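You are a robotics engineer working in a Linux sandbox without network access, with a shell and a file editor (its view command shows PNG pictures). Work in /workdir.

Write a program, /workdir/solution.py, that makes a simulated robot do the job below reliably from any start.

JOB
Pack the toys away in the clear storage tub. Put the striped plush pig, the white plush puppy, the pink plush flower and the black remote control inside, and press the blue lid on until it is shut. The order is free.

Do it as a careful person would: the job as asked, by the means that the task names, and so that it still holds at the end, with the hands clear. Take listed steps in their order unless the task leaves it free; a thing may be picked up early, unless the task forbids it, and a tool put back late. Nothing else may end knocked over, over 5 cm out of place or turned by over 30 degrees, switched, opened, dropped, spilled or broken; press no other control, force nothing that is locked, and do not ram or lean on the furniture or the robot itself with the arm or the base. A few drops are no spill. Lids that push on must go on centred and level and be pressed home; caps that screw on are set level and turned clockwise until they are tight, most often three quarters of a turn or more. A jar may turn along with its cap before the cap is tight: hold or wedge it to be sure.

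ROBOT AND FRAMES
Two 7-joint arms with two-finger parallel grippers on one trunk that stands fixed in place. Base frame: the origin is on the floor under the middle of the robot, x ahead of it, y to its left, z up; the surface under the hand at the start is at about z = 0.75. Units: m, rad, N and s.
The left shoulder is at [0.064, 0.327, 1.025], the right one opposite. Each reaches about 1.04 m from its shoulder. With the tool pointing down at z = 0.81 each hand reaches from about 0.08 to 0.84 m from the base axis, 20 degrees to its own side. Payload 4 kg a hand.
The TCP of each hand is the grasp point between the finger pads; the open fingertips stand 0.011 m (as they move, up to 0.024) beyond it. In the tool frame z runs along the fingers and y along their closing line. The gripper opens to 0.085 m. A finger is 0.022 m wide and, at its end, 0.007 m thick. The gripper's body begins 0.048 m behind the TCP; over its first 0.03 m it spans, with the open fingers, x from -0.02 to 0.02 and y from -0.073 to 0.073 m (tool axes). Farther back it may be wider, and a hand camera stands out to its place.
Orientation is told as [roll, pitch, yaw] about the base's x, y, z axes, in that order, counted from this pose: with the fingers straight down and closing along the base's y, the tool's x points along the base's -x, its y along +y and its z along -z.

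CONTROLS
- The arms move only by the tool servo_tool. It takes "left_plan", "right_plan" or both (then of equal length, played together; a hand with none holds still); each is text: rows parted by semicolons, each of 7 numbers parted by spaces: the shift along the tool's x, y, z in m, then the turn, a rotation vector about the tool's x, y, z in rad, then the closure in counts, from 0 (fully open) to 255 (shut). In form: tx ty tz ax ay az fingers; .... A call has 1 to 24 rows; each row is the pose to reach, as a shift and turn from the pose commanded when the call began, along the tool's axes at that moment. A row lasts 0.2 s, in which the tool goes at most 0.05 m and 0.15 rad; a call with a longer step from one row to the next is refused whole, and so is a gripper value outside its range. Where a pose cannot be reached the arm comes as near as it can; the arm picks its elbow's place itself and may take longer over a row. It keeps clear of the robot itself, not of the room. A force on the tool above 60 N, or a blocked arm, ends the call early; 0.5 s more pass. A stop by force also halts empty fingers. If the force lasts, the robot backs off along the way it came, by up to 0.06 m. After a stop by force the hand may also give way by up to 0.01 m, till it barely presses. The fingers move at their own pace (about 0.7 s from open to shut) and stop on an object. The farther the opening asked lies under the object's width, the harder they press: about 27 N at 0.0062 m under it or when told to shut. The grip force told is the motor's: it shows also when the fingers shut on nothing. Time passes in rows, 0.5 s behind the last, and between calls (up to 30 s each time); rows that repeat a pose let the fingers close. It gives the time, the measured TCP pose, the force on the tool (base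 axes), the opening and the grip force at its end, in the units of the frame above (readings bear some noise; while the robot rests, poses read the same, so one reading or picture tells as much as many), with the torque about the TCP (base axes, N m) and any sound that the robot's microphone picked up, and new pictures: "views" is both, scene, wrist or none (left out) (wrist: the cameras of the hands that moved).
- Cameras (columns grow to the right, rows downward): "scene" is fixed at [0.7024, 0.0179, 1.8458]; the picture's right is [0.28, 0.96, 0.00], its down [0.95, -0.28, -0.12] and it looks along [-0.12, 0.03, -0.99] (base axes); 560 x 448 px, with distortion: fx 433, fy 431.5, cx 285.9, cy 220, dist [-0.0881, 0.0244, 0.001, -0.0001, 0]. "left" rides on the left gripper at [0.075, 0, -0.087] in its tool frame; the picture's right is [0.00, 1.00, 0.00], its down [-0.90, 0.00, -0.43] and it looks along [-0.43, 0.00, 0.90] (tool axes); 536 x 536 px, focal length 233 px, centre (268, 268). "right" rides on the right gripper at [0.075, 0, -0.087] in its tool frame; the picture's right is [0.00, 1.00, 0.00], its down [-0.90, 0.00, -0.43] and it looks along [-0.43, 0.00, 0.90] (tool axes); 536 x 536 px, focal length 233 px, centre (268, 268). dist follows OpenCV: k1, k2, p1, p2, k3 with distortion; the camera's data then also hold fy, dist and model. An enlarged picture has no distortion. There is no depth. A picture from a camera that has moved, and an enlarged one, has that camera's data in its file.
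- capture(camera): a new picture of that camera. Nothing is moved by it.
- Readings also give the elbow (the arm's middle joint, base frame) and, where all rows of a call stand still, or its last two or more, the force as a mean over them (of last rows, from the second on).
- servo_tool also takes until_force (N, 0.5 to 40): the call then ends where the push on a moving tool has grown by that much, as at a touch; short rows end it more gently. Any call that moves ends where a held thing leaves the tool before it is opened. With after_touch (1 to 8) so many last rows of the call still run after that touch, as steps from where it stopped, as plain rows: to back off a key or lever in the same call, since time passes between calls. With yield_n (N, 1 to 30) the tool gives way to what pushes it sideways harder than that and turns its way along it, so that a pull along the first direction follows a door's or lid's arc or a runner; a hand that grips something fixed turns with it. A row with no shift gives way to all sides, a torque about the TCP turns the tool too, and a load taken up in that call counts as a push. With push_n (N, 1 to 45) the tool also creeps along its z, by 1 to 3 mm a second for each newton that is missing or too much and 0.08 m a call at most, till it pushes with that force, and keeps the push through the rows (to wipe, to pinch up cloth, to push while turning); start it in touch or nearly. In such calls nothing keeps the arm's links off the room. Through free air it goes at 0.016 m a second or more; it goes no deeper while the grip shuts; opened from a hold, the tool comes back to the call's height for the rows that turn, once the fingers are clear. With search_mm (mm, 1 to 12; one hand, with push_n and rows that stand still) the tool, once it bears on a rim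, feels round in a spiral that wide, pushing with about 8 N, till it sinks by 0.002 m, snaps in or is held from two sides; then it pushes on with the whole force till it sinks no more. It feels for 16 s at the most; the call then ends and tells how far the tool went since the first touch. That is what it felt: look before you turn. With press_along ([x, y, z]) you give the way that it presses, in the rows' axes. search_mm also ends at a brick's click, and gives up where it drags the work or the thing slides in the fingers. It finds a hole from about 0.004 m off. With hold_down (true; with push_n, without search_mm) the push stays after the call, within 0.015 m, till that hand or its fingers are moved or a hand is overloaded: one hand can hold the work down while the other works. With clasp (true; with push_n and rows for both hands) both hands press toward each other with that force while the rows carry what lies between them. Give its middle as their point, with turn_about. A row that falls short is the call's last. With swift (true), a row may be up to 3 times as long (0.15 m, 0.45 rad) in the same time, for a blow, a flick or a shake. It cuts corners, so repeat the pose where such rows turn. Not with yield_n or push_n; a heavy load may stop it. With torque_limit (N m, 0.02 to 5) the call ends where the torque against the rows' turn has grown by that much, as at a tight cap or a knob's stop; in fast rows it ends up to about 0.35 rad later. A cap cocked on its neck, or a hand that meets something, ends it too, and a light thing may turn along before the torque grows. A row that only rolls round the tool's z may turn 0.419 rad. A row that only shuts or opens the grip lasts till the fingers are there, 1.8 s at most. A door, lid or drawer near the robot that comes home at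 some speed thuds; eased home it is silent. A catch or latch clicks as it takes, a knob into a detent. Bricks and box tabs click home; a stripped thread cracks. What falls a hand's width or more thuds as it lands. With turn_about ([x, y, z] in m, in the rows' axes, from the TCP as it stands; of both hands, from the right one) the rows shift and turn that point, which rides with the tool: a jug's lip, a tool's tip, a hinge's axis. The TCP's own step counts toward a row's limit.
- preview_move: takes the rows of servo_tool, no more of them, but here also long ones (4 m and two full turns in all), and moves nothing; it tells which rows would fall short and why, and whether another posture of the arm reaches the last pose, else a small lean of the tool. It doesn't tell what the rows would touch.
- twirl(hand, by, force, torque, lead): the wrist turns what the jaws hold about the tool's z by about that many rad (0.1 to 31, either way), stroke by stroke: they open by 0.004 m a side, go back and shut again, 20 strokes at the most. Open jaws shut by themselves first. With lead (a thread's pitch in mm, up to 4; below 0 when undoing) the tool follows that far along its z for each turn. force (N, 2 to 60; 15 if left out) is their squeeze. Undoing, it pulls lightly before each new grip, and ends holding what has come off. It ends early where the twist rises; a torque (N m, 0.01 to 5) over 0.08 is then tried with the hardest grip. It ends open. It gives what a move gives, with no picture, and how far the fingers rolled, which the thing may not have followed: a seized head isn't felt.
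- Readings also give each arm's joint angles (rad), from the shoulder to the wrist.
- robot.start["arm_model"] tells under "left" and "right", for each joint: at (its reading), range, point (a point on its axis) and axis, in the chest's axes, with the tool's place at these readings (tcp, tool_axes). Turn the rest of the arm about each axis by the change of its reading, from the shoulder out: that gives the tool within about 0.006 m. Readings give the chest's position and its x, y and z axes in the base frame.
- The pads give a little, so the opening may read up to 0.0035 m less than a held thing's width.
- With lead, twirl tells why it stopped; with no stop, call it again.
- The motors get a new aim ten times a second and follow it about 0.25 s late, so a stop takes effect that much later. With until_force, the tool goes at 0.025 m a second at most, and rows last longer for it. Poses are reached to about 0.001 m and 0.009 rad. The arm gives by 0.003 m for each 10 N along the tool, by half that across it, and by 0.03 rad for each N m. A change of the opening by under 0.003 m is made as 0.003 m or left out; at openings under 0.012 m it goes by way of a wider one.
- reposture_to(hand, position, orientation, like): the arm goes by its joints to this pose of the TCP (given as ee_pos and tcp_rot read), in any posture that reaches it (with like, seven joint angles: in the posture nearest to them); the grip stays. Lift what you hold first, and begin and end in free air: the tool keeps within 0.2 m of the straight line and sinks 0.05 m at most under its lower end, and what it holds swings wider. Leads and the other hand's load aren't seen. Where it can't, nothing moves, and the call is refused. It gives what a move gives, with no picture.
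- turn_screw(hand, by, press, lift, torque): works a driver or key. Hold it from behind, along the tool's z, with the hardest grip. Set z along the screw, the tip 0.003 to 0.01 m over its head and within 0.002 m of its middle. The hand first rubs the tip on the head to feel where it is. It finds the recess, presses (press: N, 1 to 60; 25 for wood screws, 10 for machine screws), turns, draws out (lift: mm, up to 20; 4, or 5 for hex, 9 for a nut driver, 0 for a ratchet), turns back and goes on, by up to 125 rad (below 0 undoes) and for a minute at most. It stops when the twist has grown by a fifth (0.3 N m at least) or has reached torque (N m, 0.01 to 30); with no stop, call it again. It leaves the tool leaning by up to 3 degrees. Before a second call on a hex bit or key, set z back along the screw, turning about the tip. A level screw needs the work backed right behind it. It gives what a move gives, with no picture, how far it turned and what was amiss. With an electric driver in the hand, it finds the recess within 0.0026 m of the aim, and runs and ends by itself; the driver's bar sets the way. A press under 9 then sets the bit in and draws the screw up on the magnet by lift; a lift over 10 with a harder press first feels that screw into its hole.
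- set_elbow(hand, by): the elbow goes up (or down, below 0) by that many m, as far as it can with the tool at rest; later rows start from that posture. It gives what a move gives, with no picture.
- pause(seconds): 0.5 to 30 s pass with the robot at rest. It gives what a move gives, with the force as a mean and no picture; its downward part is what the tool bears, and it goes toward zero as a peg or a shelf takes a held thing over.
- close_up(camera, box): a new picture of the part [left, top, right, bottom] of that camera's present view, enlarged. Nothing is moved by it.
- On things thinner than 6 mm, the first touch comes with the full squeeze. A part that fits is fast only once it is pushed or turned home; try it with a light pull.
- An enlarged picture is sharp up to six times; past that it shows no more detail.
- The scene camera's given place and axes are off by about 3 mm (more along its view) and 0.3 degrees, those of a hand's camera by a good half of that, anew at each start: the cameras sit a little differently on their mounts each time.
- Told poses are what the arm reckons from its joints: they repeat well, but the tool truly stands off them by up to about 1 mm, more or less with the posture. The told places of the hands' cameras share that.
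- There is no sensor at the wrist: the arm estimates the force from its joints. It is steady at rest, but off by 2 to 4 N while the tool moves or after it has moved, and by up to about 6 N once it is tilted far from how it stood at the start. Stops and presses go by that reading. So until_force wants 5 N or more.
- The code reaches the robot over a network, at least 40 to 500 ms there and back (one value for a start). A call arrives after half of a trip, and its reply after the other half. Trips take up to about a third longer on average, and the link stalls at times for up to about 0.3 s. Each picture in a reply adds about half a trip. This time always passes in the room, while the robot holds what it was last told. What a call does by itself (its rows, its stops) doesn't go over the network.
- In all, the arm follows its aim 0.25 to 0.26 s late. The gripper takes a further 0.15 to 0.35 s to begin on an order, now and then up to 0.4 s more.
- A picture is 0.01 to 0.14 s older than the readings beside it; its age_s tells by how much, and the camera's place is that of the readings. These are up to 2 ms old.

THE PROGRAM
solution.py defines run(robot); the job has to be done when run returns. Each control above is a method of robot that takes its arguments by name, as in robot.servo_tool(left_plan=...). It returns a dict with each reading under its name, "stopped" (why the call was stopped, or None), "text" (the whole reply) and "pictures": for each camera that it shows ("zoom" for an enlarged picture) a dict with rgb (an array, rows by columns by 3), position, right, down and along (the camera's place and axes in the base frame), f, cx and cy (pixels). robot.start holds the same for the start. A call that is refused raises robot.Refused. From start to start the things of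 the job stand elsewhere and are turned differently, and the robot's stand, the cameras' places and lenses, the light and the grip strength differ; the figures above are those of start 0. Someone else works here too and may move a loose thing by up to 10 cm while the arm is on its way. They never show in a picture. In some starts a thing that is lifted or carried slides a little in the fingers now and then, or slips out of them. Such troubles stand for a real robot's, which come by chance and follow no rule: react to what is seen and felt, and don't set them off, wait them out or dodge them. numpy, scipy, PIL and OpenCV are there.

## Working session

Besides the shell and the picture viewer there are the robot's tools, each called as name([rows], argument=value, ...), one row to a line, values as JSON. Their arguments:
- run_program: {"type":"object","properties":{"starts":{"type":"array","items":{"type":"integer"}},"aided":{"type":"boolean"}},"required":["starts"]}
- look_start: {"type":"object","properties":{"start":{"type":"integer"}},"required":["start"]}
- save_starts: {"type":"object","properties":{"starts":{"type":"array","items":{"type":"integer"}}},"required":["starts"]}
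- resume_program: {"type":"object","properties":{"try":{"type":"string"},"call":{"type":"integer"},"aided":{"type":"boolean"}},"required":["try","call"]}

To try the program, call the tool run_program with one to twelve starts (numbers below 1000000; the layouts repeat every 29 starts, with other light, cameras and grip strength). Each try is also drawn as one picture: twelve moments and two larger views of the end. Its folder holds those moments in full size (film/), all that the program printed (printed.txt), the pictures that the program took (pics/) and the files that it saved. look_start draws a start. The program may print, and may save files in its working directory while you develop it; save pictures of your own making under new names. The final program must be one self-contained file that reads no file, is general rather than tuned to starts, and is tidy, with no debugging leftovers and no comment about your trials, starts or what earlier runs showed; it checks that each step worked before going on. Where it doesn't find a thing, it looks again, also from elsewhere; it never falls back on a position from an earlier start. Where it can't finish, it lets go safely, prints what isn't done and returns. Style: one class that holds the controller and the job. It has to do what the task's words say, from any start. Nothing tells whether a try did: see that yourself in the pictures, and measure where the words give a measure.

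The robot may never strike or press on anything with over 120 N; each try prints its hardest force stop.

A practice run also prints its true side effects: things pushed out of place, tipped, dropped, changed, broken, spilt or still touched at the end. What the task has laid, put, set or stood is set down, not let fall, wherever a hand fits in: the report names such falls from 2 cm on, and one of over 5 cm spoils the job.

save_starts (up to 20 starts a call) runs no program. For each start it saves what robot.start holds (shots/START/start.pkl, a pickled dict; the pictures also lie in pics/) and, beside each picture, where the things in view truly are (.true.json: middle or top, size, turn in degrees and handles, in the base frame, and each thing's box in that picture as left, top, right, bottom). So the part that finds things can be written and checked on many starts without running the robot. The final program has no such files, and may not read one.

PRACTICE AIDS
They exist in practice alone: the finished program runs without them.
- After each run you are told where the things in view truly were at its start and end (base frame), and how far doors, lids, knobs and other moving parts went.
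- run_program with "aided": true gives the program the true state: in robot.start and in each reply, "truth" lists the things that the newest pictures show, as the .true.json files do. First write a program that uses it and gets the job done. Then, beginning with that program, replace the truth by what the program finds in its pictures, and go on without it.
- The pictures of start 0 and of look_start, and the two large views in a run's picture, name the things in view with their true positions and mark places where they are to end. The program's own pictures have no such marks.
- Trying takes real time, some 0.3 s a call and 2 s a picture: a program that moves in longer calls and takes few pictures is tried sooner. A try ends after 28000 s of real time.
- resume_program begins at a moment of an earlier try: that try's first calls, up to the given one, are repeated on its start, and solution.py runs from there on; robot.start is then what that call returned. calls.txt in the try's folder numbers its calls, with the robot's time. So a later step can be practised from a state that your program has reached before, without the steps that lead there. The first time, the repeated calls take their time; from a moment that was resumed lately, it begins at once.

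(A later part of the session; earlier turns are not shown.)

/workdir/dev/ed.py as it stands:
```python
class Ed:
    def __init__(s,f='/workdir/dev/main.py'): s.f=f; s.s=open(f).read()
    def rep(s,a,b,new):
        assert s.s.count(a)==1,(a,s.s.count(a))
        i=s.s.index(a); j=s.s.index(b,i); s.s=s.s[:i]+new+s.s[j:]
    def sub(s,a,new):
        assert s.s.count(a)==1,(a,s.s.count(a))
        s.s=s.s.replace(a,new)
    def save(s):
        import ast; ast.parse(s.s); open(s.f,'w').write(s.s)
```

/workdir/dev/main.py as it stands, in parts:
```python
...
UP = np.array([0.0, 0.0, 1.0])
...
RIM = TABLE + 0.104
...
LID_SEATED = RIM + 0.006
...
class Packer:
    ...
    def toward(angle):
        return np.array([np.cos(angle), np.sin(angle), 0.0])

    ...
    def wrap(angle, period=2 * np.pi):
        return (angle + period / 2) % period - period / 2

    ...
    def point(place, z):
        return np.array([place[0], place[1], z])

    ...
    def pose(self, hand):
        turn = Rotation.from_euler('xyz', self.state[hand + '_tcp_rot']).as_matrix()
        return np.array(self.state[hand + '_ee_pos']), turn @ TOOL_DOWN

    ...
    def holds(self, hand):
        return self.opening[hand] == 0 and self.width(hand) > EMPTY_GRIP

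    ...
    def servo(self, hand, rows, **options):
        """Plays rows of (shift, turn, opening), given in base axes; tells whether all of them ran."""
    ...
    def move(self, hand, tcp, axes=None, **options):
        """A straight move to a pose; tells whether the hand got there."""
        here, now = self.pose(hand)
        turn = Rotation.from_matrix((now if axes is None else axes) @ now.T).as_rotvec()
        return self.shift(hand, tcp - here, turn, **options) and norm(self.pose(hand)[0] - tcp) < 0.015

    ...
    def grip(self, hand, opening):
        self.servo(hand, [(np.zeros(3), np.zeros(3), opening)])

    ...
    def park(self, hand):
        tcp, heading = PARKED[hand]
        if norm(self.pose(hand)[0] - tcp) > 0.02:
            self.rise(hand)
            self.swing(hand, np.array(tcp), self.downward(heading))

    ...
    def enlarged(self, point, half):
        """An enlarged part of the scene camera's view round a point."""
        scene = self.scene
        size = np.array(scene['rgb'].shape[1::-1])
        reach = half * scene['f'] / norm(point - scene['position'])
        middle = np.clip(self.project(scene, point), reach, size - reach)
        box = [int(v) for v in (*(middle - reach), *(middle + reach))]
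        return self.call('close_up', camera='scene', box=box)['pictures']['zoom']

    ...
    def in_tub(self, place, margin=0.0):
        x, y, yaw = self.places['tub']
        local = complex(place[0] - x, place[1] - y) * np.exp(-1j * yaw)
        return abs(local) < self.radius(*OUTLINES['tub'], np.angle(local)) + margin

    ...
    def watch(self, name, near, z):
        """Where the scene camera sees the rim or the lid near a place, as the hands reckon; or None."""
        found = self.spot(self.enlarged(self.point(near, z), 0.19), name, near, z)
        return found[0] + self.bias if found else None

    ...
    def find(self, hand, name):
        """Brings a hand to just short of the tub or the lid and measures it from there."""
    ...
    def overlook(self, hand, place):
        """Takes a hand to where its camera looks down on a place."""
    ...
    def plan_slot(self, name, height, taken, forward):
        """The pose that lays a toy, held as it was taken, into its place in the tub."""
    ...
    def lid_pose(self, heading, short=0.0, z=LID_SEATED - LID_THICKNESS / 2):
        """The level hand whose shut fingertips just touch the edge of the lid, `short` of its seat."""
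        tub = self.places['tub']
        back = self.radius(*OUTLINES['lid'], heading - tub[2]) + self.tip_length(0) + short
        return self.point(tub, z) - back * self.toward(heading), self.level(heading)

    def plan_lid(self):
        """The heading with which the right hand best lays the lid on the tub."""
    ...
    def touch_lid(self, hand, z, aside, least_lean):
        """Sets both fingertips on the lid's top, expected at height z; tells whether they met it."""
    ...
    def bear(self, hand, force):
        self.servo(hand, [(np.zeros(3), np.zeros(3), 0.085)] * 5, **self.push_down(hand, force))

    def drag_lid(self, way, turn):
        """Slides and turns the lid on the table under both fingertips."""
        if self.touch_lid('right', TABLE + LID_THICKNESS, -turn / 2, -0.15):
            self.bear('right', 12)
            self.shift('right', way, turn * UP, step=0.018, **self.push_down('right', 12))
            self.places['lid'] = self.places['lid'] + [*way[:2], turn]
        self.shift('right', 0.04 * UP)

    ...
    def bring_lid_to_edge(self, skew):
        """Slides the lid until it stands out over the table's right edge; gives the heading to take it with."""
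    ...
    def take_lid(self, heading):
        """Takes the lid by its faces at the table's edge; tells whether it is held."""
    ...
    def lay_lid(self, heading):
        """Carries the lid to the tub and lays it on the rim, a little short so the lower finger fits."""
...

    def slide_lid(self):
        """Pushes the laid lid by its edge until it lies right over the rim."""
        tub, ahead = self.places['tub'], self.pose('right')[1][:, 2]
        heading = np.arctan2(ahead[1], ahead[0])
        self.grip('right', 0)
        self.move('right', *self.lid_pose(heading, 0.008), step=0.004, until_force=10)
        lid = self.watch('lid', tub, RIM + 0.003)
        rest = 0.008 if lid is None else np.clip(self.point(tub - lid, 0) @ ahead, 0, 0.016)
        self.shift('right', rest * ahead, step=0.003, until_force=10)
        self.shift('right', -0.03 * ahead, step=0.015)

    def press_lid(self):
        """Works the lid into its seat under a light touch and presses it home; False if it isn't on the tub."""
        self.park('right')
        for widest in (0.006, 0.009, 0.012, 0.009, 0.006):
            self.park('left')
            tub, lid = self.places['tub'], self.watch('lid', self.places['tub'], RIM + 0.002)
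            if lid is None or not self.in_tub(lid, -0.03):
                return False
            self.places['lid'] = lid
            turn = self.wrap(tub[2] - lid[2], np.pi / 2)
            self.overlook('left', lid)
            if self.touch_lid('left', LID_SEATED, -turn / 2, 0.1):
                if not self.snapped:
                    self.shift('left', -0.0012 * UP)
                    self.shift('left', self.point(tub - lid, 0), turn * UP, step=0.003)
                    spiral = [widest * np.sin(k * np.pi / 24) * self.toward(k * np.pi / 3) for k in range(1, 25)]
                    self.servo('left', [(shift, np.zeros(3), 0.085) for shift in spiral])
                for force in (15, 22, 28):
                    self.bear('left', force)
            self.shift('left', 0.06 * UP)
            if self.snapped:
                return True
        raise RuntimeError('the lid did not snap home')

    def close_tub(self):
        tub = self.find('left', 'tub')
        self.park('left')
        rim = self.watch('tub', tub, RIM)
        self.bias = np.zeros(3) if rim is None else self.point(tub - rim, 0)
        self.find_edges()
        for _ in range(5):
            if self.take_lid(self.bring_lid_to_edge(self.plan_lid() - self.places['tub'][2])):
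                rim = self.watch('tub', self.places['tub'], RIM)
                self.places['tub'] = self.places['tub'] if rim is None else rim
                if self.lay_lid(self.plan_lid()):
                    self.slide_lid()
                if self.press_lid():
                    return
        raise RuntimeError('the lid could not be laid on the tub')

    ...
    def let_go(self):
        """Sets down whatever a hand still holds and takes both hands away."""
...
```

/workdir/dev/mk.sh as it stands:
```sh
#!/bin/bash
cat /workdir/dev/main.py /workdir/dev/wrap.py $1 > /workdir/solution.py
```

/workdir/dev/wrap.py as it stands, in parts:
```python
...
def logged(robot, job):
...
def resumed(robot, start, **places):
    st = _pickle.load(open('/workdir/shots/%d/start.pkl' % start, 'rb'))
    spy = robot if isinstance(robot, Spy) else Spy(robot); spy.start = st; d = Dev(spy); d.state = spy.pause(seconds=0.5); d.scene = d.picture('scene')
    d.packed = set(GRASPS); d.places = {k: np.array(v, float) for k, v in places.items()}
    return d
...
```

```bash
cd /workdir; cat > dev/e1.py <<'EOF'
import sys; sys.path.insert(0,'/workdir/dev')
from ed import Ed
e=Ed()
e.rep("    def slide_lid(self):","    def close_tub(self):",'''    def slide_lid(self):
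        """Pushes the laid lid by its edge nearly over the rim, and the rest of the way if it stays square."""
        tub, ahead = self.places['tub'], self.pose('right')[1][:, 2]
        heading = np.arctan2(ahead[1], ahead[0])
        self.grip('right', 0)
        self.move('right', *self.lid_pose(heading, 0.008), step=0.004, until_force=10)
        lid = self.watch('lid', tub, RIM + 0.003)
        if lid is not None and abs(self.wrap(tub[2] - lid[2], np.pi / 2)) < 0.025:
            rest = np.clip(self.point(tub - lid, 0) @ ahead, 0, 0.016)
            self.shift('right', rest * ahead, step=0.003, until_force=10)
        self.shift('right', -0.03 * ahead, step=0.015)

    def work_in(self, way, turn, widest):
        """Turns, slides and circles the lid under a light touch, till it sinks away into its seat."""
        self.shift('left', -0.002 * UP)
        self.shift('left', np.zeros(3), turn * UP)
        self.shift('left', way, step=0.003)
        if not self.snapped:
            spiral = [widest * np.sin(k * np.pi / 24) * self.toward(k * np.pi / 3) for k in range(1, 25)]
            self.servo('left', [(shift, np.zeros(3), 0.085) for shift in spiral])

    def press_lid(self):
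        """Presses the lid until it has snapped home; False if it isn't on the tub."""
        self.park('right')
        for widest in (0.006, 0.009, 0.012, 0.009, 0.006):
            self.park('left')
            tub, lid = self.places['tub'], self.watch('lid', self.places['tub'], RIM + 0.002)
            if lid is None or not self.in_tub(lid, -0.03):
                return False
            self.places['lid'] = lid
            turn = self.wrap(tub[2] - lid[2], np.pi / 2)
            self.overlook('left', lid)
            if self.touch_lid('left', LID_SEATED, -turn / 2, 0.1):
                if not self.snapped:
                    self.work_in(self.point(tub - lid, 0), turn, widest)
                for force in (15, 22, 28):
                    self.bear('left', force)
            self.shift('left', 0.06 * UP)
            if self.snapped:
                return True
        raise RuntimeError('the lid did not snap home')

''')
e.save()
EOF
python3 dev/e1.py; cat > dev/r1.py <<'EOF'
def job(spy):
    spy.capture(camera='scene'); t=spy.T['_tub']; c=t['centre']
    start={0.73:30,0.76:38,0.82:29,0.68:14,0.79:10}[round(c[0],2)]
    d=resumed(spy,start,tub=[c[0],c[1],np.radians(t['yaw'])])
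    l=d.watch('lid',d.places['tub'],RIM+0.003); d.bias=d.point(np.array(spy.T['_lid']['centre'])-l,0)+[0.0007,-0.0007,0]
    d.opening['right']=0; d.shift('right',-0.03*d.pose('right')[1][:,2])
    sh=d.shift
    def shift(*a,**k):
        r=sh(*a,**k); o=spy.T
        if a[0]=='left': print('    off',np.round(1e3*np.subtract(o['_lid']['centre'],o['_tub']['centre'])-[0,0,52]),(o['_lid']['yaw']-o['_tub']['yaw']+45)%90-45)
        return r
    d.shift=shift
    d.press_lid(); d.let_go()
def run(robot):
    logged(robot,job); L=open('log.txt').read(); print(''.join(l[:130].rstrip()+'\n' for l in L[L.index('TOUCH')-90:].split('\n') if not any(k in l for k in ('capture','close_up','cand','trace',' r [','bear','~'))))
EOF
dev/mk.sh /workdir/dev/r1.py; for r in 048_start29 041_start14 040_start10; do grep -A2 "== slide" runs/$r/log.txt | cut -c1-40; done
```

```text
== slide_lid []
[121] 241s servo r [0.6407, 0.2921, 0.85
[122] 243s servo r [0.6726, 0.2966, 0.85
== slide_lid []
[135] 286s servo r [0.6182, 0.2783, 0.84
[136] 289s servo r [0.6287, 0.3132, 0.85
== slide_lid []
[136] 286s servo r [0.7714, 0.1005, 0.84
[137] 288s servo r [0.7719, 0.1369, 0.85
```

resume_program(try="048_start38", call=131, aided=true)

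```text
start 38: the program ran to its end; ended at 332 s after 21 calls; force stops 0; side effects: none; picture: runs/049_start38/film.png
truly, at the start (base frame, m): remote control middle [0.324, 0.026, 0.761], turned 112.0 degrees; storage tub top [0.756, 0.496, 0.753], turned 5.0 degrees; striped plush pig middle [0.5, -0.054, 0.776]; storage tub middle [0.756, 0.496, 0.802], turned 5.0 degrees; plush puppy middle [0.84, 0.131, 0.768]; plush flower middle [0.692, 0.001, 0.768]; light button middle [0.355, -0.001, 0.764], slid to -0.0 (shut 0.0, open 0.003); drive stick middle [0.304, 0.065, 0.787], turned to -0.0 degrees (shut 0.0, open 25.0); artificial plant middle [0.683, 0.134, 0.781], turned -129.0 degrees
truly, at the end (base frame, m): remote control middle [0.742, 0.453, 0.764], turned 175.0 degrees; striped plush pig middle [0.808, 0.464, 0.799]; storage tub middle [0.759, 0.5, 0.802], turned 5.0 degrees; plush puppy middle [0.778, 0.521, 0.805]; plush flower middle [0.754, 0.523, 0.77]; tub lid middle [0.762, 0.497, 0.854], turned -86.0 degrees; drive stick middle [0.698, 0.453, 0.79], turned to -0.0 degrees (shut 0.0, open 25.0); front wheels middle [0.95, 0.546, 0.781], turned to 6.0 degrees (shut 0.0, open 360.0); battery cover middle [0.95, 0.594, 0.794], turned -90.0 degrees; radio car middle [0.95, 0.598, 0.773], turned -90.0 degrees; test button middle [0.7, 0.87, 0.77], slid to -0.0 (shut 0.0, open 0.003); artificial plant middle [0.683, 0.134, 0.781], turned -129.0 degrees; battery tester middle [0.74, 0.87, 0.765], turned -90.0 degrees
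truly, parts that move: light button slides from 0 (shut) to 3 (open) mm: -0 at the start, -0 to -0 on the way, -0 at the end; drive stick turns from 0 (shut) to 25 (open) degrees: -0 at the start, -0.4 to 0.3 on the way, -0 at the end; front wheels turns from 0 (shut) to 360 (open) degrees: 6 at the start, 6 to 6 on the way, 6 at the end; clear pencil case lid turns from 0 (shut) to 115 (open) degrees: -0 at the start, -0 to -0 on the way, -0 at the end; blue pencil case lid turns from 0 (shut) to 115 (open) degrees: -0 at the start, -0 to -0 on the way, -0 at the end; test button slides from 0 (shut) to 3 (open) mm: -0 at the start, -0 to -0 on the way, -0 at the end; green box lid turns from 0 (shut) to 115 (open) degrees: -0 at the start, -0 to -0 on the way, -0 at the end; pink box lid turns from 0 (shut) to 115 (open) degrees: -0 at the start, -0 to -0 on the way, -0 at the end
picks 0 surveys 0 stowlooks 0 drags 0 pushes 0 presses 1 takes 0 stick 0 refused 0 lost 0 short 0 | 
o l [0.7522, 0.4875, 0.8756] w 0.0851 F [0.5, -2.3, 1.2]  ['stopped in row 9 (left hand): TOUCH']
    off [-4. -9.  4.] -4.0
[13] 316s servo l [0.7526, 0.4875, 0.8753] w 0.0851 F [-1.8, -2.1, 3.5]
    off [-4. -9.  4.] -4.0
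[14] 317s servo l [0.753, 0.4872, 0.8755] w 0.0851 F [-0.6, -2.7, 3.4]
    off [-6. -9.  4.] -3.0
[15] 319s servo l [0.7563, 0.4962, 0.8739] w 0.0855 F [-1.3, -2.4, 1.1]
    off [-2. -6.  3.] -4.0
[16] 324s servo l [0.7562, 0.4962, 0.8728] w 0.0851 F [-2.3, -1.8, -0.9]  ['heard: snap']
[17] 326s servo l [0.7564, 0.4962, 0.8713] w 0.0855 F [-6.7, -4.9, 14.7]
[18] 328s servo l [0.7565, 0.4962, 0.8712] w 0.0855 F [-9.4, -5.4, 21.5]
[19] 330s servo l [0.7577, 0.4967, 0.8712] w 0.0855 F [-8.4, -3.0, 27.5]
[20] 331s servo l [0.7559, 0.4969, 0.9041] w 0.0851 F [0.0, -1.1, -1.6]
    off [ 3. -3. -0.] -1.0
[21] 332s servo l [0.7515, 0.4948, 0.9718] w 0.0851 F [0.0, -3.3, -1.3]
    off [ 3. -3. -0.] -1.0
```

resume_program(try="048_start30", call=135, aided=true)

```text
start 30: the program ran to its end; ended at 327 s after 20 calls; force stops 0; side effects: none; picture: runs/050_start30/film.png
truly, at the start (base frame, m): remote control middle [0.48, 0.247, 0.761], turned 73.0 degrees; storage tub top [0.728, 0.341, 0.753], turned 175.0 degrees; striped plush pig middle [0.45, -0.104, 0.776]; storage tub middle [0.728, 0.341, 0.802], turned 175.0 degrees; plush puppy middle [0.79, 0.081, 0.768]; plush flower middle [0.642, -0.049, 0.768]; drive stick middle [0.489, 0.29, 0.787], turned to -0.0 degrees (shut 0.0, open 25.0); artificial plant middle [0.633, 0.084, 0.781], turned -129.0 degrees
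truly, at the end (base frame, m): remote control middle [0.722, 0.299, 0.764], turned -9.0 degrees; storage tub top [0.73, 0.341, 0.753], turned 176.0 degrees; striped plush pig middle [0.702, 0.295, 0.802]; storage tub middle [0.73, 0.341, 0.802], turned 176.0 degrees; plush puppy middle [0.748, 0.356, 0.801]; plush flower middle [0.73, 0.367, 0.77]; tub lid middle [0.727, 0.34, 0.854], turned -93.0 degrees; drive stick middle [0.766, 0.296, 0.79], turned to -0.0 degrees (shut 0.0, open 25.0); front wheels middle [0.9, 0.496, 0.781], turned to 6.0 degrees (shut 0.0, open 360.0); cover screw middle [0.9, 0.517, 0.79], turned -90.0 degrees; battery cover middle [0.9, 0.544, 0.794], turned -90.0 degrees; radio car middle [0.9, 0.548, 0.773], turned -90.0 degrees; artificial plant middle [0.633, 0.084, 0.781], turned -129.0 degrees; rear wheels middle [0.9, 0.599, 0.788], turned to 0.0 degrees (shut 0.0, open 360.0)
truly, parts that move: drive stick turns from 0 (shut) to 25 (open) degrees: -0 at the start, -0.4 to 0.1 on the way, -0 at the end; front wheels turns from 0 (shut) to 360 (open) degrees: 6 at the start, 6 to 6 on the way, 6 at the end; rear wheels turns from 0 (shut) to 360 (open) degrees: 0 at the start, 0 to 0 on the way, 0 at the end; clear pencil case lid turns from 0 (shut) to 115 (open) degrees: -0 at the start, -0 to -0 on the way, -0 at the end; blue pencil case lid turns from 0 (shut) to 115 (open) degrees: -0 at the start, -0 to -0 on the way, -0 at the end; pink box lid turns from 0 (shut) to 115 (open) degrees: -0 at the start, -0 to -0 on the way, -0 at the end
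picks 0 surveys 0 stowlooks 0 drags 0 pushes 0 presses 1 takes 0 stick 0 refused 0 lost 0 short 0 | 
rvo l [0.7222, 0.339, 0.874] w 0.0851 F [-0.3, 0.1, 0.9]  ['stopped in row 8 (left hand): TOUCH']
    off [-6. -1.  3.] 3.0
[13] 317s servo l [0.7223, 0.3391, 0.8739] w 0.0851 F [-0.6, 0.2, 2.4]
    off [-5. -1.  3.] 3.0
[14] 318s servo l [0.7224, 0.3387, 0.8739] w 0.0851 F [-0.1, 0.4, 2.0]
    off [-4. -1.  3.] 2.0
[15] 319s servo l [0.7265, 0.3404, 0.8716] w 0.0851 F [0.9, -0.4, -1.3]  ['heard: snap']
    off [-3. -1. -0.] 2.0
[16] 321s servo l [0.7277, 0.3404, 0.8716] w 0.0858 F [-4.5, 0.8, 15.0]
[17] 322s servo l [0.728, 0.3404, 0.8715] w 0.0858 F [-7.2, 0.8, 22.3]
[18] 324s servo l [0.7287, 0.3404, 0.871] w 0.0858 F [-9.7, 0.9, 28.3]
[19] 325s servo l [0.7271, 0.3409, 0.906] w 0.0851 F [0.6, 1.4, -1.2]
    off [-3. -1. -0.] 1.0
[20] 326s servo l [0.7221, 0.3408, 0.9712] w 0.0851 F [-0.1, -1.0, -1.5]
    off [-3. -1. -0.] 1.0
```

```bash
cd /workdir; cat > dev/e1.py <<'EOF'
import sys; sys.path.insert(0,'/workdir/dev')
from ed import Ed
e=Ed()
e.sub('''"""Pushes the laid lid by its edge nearly over the rim, and the rest of the way if it stays square."""''','''"""Pushes the laid lid by its edge until it lies right over the rim."""''')
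e.sub("""        if lid is not None and abs(self.wrap(tub[2] - lid[2], np.pi / 2)) < 0.025:
            rest = np.clip(self.point(tub - lid, 0) @ ahead, 0, 0.016)
            self.shift('right', rest * ahead, step=0.003, until_force=10)
""","""        rest = 0.008 if lid is None else np.clip(self.point(tub - lid, 0) @ ahead, 0, 0.016)
        self.shift('right', rest * ahead, step=0.003, until_force=10)
""")
e.sub("""        self.shift('left', np.zeros(3), turn * UP)
        self.shift('left', way, step=0.003)
""","""        self.shift('left', way, turn * UP, step=0.003)
""")
e.save()
EOF
python3 dev/e1.py; cp dev/main.py dev/main_v3.py; awk '/== lay_lid/{f=1} f' runs/048_start16/log.txt | grep -v "cand\|trace" | head -8 | cut -c1-100
cat > dev/r1.py <<'EOF'
FRACTION=0.35
def job(spy):
    d=resumed(spy,16,tub=[0.702,0.309,np.radians(8)]); d.first_scene=spy.start['pictures']['scene']
    d.places['plant']=np.array([0.633,0.034,np.radians(-129)]); d.edges=np.array([0.24,-0.5]); d.opening['right']=0
    d.places['lid']=np.array([0.437,-0.448,1.0])
    tcp,axes=d.lid_pose(0.18,0.004); here,now=d.pose('right')
    turn=Rotation.from_matrix(axes@now.T).as_rotvec()
    d.shift('right',FRACTION*(d.point(tcp,0.99)-here),FRACTION*turn)
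    d.grip('right',0.03); spy.pause(seconds=1); d.grip('right',0); spy.capture(camera='scene')
    if not d.press_lid():
        for _ in range(3):
            if d.take_lid(d.bring_lid_to_edge(d.plan_lid() - d.places['tub'][2])):
                if d.lay_lid(d.plan_lid()): d.slide_lid()
                if d.press_lid(): break
    d.let_go()
def run(robot):
    logged(robot,job); print(''.join(l[:130].rstrip()+'\n' for l in open('log.txt') if any(k in l for k in ('==','~','Error','snap'))))
EOF
dev/mk.sh /workdir/dev/r1.py
```

```text
== lay_lid [np.float64(0.17888310106798833)]
[109] 266s servo r [0.43, -0.4743, 0.956] w 0.0104 F [0.2, -2.1, 0.1] [-1.2 1.0 -0.2 1.8 2.2 -1.6 1.
    ~ lid [0.439, -0.449, 0.78] -> [0.489, -0.379, 0.95] yaw -123.0 tilt 3 top None
[110] 269s servo r [0.7193, -0.161, 0.9912] w 0.0104 F [1.0, -1.6, 1.9] [-0.4 1.0 -0.6 2.0 0.7 -1.1 
    ~ lid [0.489, -0.379, 0.95] -> [0.812, -0.097, 0.986] yaw -147.0 tilt 2 top None
[111] 273s servo r [0.5623, 0.2841, 0.9895] w 0.0104 F [0.5, -1.3, 2.3] [0.9 1.3 -0.8 1.3 -0.6 -1.6 
    ~ lid [0.812, -0.097, 0.986] -> [0.673, 0.304, 0.985] yaw -171.0 tilt 2 top None
[112] 275s servo r [0.5613, 0.2846, 0.895] w 0.0104 F [0.3, -0.5, 1.1] [0.9 1.4 -0.8 1.2 -0.6 -1.6 2
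```

```bash
cd /workdir; cat > dev/e1.py <<'EOF'
import sys; sys.path.insert(0,'/workdir/dev')
from ed import Ed
e=Ed()
e.rep("            elif way[1] < -0.25 and way[0] < 0:","        raise RuntimeError('the lid could not be slid","""            else:
                self.drag_lid(self.first_leg(place, way), turn)
""")
e.sub("            if abs(way[0]) < 0.04 and abs(turn) < 0.17:","            if abs(way[0]) < 0.04 and way[1] > -0.1 and abs(turn) < 0.17:")
e.sub("    def bring_lid_to_edge(self, skew):",'''    def first_leg(self, place, way):
        """The whole way for the lid if that clears the plant, else the start of the better way round it."""
        def room(leg):
            parts = np.linspace(0.2, 1, 9)[:, None]
            path = place[:2] + np.vstack([parts * leg, leg + parts * (way - leg)])[:, :2]
            return min(0.2, norm(path - self.places['plant'][:2], axis=1).min())

        return max((way, way * [0, 1, 0], way * [1, 0, 0]), key=room) if 'plant' in self.places else way

    def bring_lid_to_edge(self, skew):''')
e.save()
EOF
python3 dev/e1.py; dev/mk.sh /workdir/dev/r1.py
```

```text
(no output)
```

resume_program(try="048_start16", call=110, aided=true)

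```text
start 16: the program ran to its end; ended at 332 s after 31 calls; force stops 0; side effects: plant was pushed out of place; tub/cap is still touched; picture: runs/051_start16/film.png
truly, at the start (base frame, m): remote control middle [0.505, 0.324, 0.761], turned 5.0 degrees; storage tub top [0.702, 0.309, 0.753], turned -172.0 degrees; striped plush pig middle [0.45, -0.154, 0.776]; storage tub middle [0.702, 0.309, 0.802], turned -172.0 degrees; plush puppy middle [0.79, 0.031, 0.768]; plush flower middle [0.642, -0.099, 0.768]; light button middle [0.471, 0.303, 0.764], slid to -0.0 (shut 0.0, open 0.003); drive stick middle [0.549, 0.331, 0.787], turned to -0.0 degrees (shut 0.0, open 25.0)
truly, at the end (base frame, m): remote control middle [0.706, 0.263, 0.764], turned 3.0 degrees; striped plush pig middle [0.686, 0.257, 0.802]; storage tub middle [0.702, 0.309, 0.802], turned -172.0 degrees; plush puppy middle [0.718, 0.322, 0.799]; plush flower middle [0.689, 0.335, 0.77]; tub lid middle [0.42, -0.318, 1.077], turned -119.0 degrees; artificial plant middle [0.501, -0.342, 0.792], turned -40.0 degrees
truly, parts that move: light button slides from 0 (shut) to 3 (open) mm: -0 at the start, -0 to -0 on the way, -0 at the end; drive stick turns from 0 (shut) to 25 (open) degrees: -0 at the start, -0.1 to -0 on the way, -0 at the end; front wheels turns from 0 (shut) to 360 (open) degrees: 6 at the start, 6 to 6 on the way, 6 at the end; rear wheels turns from 0 (shut) to 360 (open) degrees: 0 at the start, 0 to 0 on the way, 0 at the end; clear pencil case lid turns from 0 (shut) to 115 (open) degrees: -0 at the start, -0 to -0 on the way, -0 at the end; blue pencil case lid turns from 0 (shut) to 115 (open) degrees: -0 at the start, -0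 to -0 on the way, -0 at the end; test button slides from 0 (shut) to 3 (open) mm: -0 at the start, -0 to -0 on the way, -0 at the end; pink box lid turns from 0 (shut) to 115 (open) degrees: -0 at the start, -0 to -0 on the way, -0 at the end
picks 0 surveys 1 stowlooks 0 drags 0 pushes 0 presses 0 takes 0 stick 0 refused 6 lost 0 short 7 | RuntimeError: the lid was not found CRASH 
    ~ lid [0.812, -0.097, 0.986] -> [0.767, 0.042, 0.987] yaw -155.0 tilt 2 top None
    ~ lid [0.767, 0.042, 0.987] -> [0.697, 0.013, 0.866] yaw -172.0 tilt 83 top None
    ~ lid [0.697, 0.013, 0.866] -> [0.686, 0.008, 0.876] yaw 121.0 tilt 90 top None
== press_lid []
    ~ lid [0.686, 0.008, 0.876] -> [0.328, -0.597, 1.068] yaw -161.0 tilt 174 top None
== plan_lid []
== find ['right', 'lid']
    ~ lid [0.328, -0.597, 1.068] -> [0.335, -0.584, 1.064] yaw -159.0 tilt 175 top None
== survey []
    ~ lid [0.335, -0.584, 1.064] -> [0.702, 0.224, 1.002] yaw -79.0 tilt 161 top None
    ~ lid [0.702, 0.224, 1.002] -> [0.702, 0.228, 1.001] yaw -78.0 tilt 161 top None
    ~ lid [0.702, 0.228, 1.001] -> [0.507, -0.044, 1.07] yaw -78.0 tilt 156 top None
    ~ plant [0.633, 0.034, 0.781] -> [0.501, -0.342, 0.792] yaw -40.0 tilt 76 top None
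    ~ lid [0.507, -0.044, 1.07] -> [0.419, -0.318, 1.077] yaw -119.0 tilt 169 top None
         ~~~^^^^^
                  ~~~~~~~~~~~~~~~~~~~^^^^^^^^^^^^^^^^^^^^^^^^^^^^^^^^^^^
    raise RuntimeError(f'the {name} was not found')
RuntimeError: the lid was not found
```

```bash
cd /workdir; sed -i "s/FRACTION=0.35/FRACTION=0.001/; s/d.grip('right',0.03); spy.pause(seconds=1);/d.servo('right',[(-0.1*now[:,2],np.zeros(3),0.05)]*3,swift=True); spy.pause(seconds=1);/" dev/r1.py; dev/mk.sh /workdir/dev/r1.py
```

```text
(no output)
```

resume_program(try="048_start16", call=110, aided=true)

```text
start 16: the program ran to its end; ended at 551 s after 122 calls; force stops 0; side effects: none; picture: runs/052_start16/film.png
truly, at the start (base frame, m): remote control middle [0.505, 0.324, 0.761], turned 5.0 degrees; storage tub top [0.702, 0.309, 0.753], turned -172.0 degrees; striped plush pig middle [0.45, -0.154, 0.776]; storage tub middle [0.702, 0.309, 0.802], turned -172.0 degrees; plush puppy middle [0.79, 0.031, 0.768]; plush flower middle [0.642, -0.099, 0.768]; light button middle [0.471, 0.303, 0.764], slid to -0.0 (shut 0.0, open 0.003); drive stick middle [0.549, 0.331, 0.787], turned to -0.0 degrees (shut 0.0, open 25.0)
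truly, at the end (base frame, m): remote control middle [0.711, 0.263, 0.764], turned 3.0 degrees; striped plush pig middle [0.69, 0.257, 0.802]; storage tub middle [0.706, 0.309, 0.802], turned -171.0 degrees; plush puppy middle [0.722, 0.322, 0.799]; plush flower middle [0.693, 0.334, 0.77]; tub lid middle [0.706, 0.313, 0.859], turned 9.0 degrees; front wheels middle [0.9, 0.446, 0.781], turned to 6.0 degrees (shut 0.0, open 360.0); battery cover middle [0.9, 0.494, 0.794], turned -90.0 degrees; radio car middle [0.9, 0.498, 0.773], turned -90.0 degrees; artificial plant middle [0.633, 0.034, 0.781], turned -129.0 degrees; rear wheels middle [0.9, 0.549, 0.788], turned to 0.0 degrees (shut 0.0, open 360.0)
truly, parts that move: light button slides from 0 (shut) to 3 (open) mm: -0 at the start, -0 to -0 on the way, -0 at the end; drive stick turns from 0 (shut) to 25 (open) degrees: -0 at the start, -0 to -0 on the way, -0 at the end; clear pencil case lid turns from 0 (shut) to 115 (open) degrees: -0 at the start, -0 to -0 on the way, -0 at the end; blue pencil case lid turns from 0 (shut) to 115 (open) degrees: -0 at the start, -0 to -0 on the way, -0 at the end; pink box lid turns from 0 (shut) to 115 (open) degrees: -0 at the start, -0 to -0 on the way, -0 at the end; front wheels turns from 0 (shut) to 360 (open) degrees: 6 at the start, 6 to 6 on the way, 6 at the end; rear wheels turns from 0 (shut) to 360 (open) degrees: 0 at the start, 0 to 0 on the way, 0 at the end
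picks 0 surveys 0 stowlooks 0 drags 1 pushes 1 presses 5 takes 1 stick 0 refused 0 lost 0 short 0 | RuntimeError: the lid did not snap home CRASH 
    ~ lid [0.812, -0.097, 0.986] -> [0.582, -0.243, 0.756] yaw 37.0 tilt 180 top None
== press_lid []
== plan_lid []
== find ['right', 'lid']
== drag_lid [np.float64(0.31785579532966435)]
    ~ lid [0.582, -0.243, 0.756] -> [0.453, -0.336, 0.755] yaw 54.0 tilt 180 top None
== find ['right', 'lid']
== push_lid [np.float64(-0.11154895968903417)]
    ~ lid [0.453, -0.336, 0.755] -> [0.448, -0.454, 0.755] yaw 54.0 tilt 180 top None
== find ['right', 'lid']
== take_lid [np.float64(0.9621455234937258)]
    ~ lid [0.448, -0.454, 0.755] -> [0.448, -0.454, 0.789] yaw 53.0 tilt 178 top None
== plan_lid []
== lay_lid [np.float64(0.17807857190118426)]
    ~ lid [0.448, -0.454, 0.789] -> [0.498, -0.386, 0.958] yaw 53.0 tilt 178 top None
    ~ lid [0.498, -0.386, 0.958] -> [0.81, -0.095, 0.995] yaw 33.0 tilt 178 top None
    ~ lid [0.81, -0.095, 0.995] -> [0.671, 0.306, 0.995] yaw 9.0 tilt 178 top None
    ~ lid [0.671, 0.306, 0.995] -> [0.67, 0.307, 0.899] yaw 9.0 tilt 178 top None
    ~ lid [0.67, 0.307, 0.899] -> [0.674, 0.303, 0.874] yaw 8.0 tilt 178 top None
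    ~ lid [0.674, 0.303, 0.874] -> [0.674, 0.305, 0.863] yaw 9.0 tilt 177 top None
    ~ lid [0.674, 0.305, 0.863] -> [0.674, 0.305, 0.859] yaw 9.0 tilt 180 top None
== slide_lid []
    ~ lid [0.674, 0.305, 0.859] -> [0.694, 0.309, 0.859] yaw 9.0 tilt 180 top None
    ~ lid [0.694, 0.309, 0.859] -> [0.703, 0.31, 0.859] yaw 9.0 tilt 180 top None
== press_lid []
    ~ lid [0.703, 0.31, 0.859] -> [0.702, 0.314, 0.859] yaw 9.0 tilt 180 top None
    ~ remote [0.706, 0.263, 0.764] -> [0.71, 0.263, 0.764] yaw 3.0 tilt 0 top None
    ~ tub [0.702, 0.309, 0.802] -> [0.706, 0.309, 0.802] yaw -171.0 tilt 0 top None
    ~ puppy [0.718, 0.322, 0.799] -> [0.722, 0.322, 0.799] yaw None tilt None top 0.822
    ~ flower [0.689, 0.335, 0.77] -> [0.693, 0.334, 0.77] yaw None tilt None top 0.788
    ~ lid [0.702, 0.314, 0.859] -> [0.706, 0.313, 0.859] yaw 9.0 tilt 180 top None
         ~~~^^^^^
       ~~~~~~~~~~~^^
    raise RuntimeError('the lid did not snap home')
RuntimeError: the lid did not snap home
```

```bash
cd /workdir; cat > dev/e1.py <<'EOF'
import sys; sys.path.insert(0,'/workdir/dev')
from ed import Ed
e=Ed()
e.sub("self.toward(0), 0.99)","self.toward(0), 0.93)")
e.sub("way = [(start[0] + [0.05, 0.07, 0.17], start[1])","way = [(start[0] + [0.05, 0.07, 0.11], start[1])")
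e.sub("(self.point(tcp, 0.99), axes)]","(self.point(tcp, 0.96), axes)]")
e.save()
EOF
python3 dev/e1.py; cat > dev/r2.py <<'EOF'
class Dropper(Dev):
    """lets each toy fall once, somewhere on its way"""
    def stow(s, name, height, taken):
        if not hasattr(s,'rng'):
            s.rng=np.random.default_rng(int(abs(s.first_scene['rgb'].astype(int).sum()))); s.todo={'remote', s.rng.choice(['flower','pig','puppy'])}
        if name in s.todo and s.holds('left'):
            s.todo.discard(name); forward = np.sign(taken[:, 0] @ s.toward(s.places[name][2]))
            if name == 'remote': s.stick_side = forward
            tub=s.find('left','tub')
            if s.holds('left'):
                tcp,axes=s.plan_slot(name,height,taken,forward); here,now=s.pose('left'); f=s.rng.uniform(0.15,0.8)
                turn=Rotation.from_matrix(axes@now.T).as_rotvec()
                s.shift('left',f*(s.point(tcp-0.03*axes[:,2],0.96)-here),f*turn)
                print('DROP',name,round(f,2),'rel',np.round(s.pose('left')[0][:2]-tub[:2],3)); s.grip('left',0.085); s.robot.pause(seconds=1); s.grip('left',0)
        return super().stow(name,height,taken)
def run(robot):
    logged(robot, lambda spy: Dropper(spy).run()); print(' ; '.join(l.strip() for l in open('log.txt') if l.startswith('DROP')))
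EOF
dev/mk.sh /workdir/dev/r2.py
```

```text
(no output)
```

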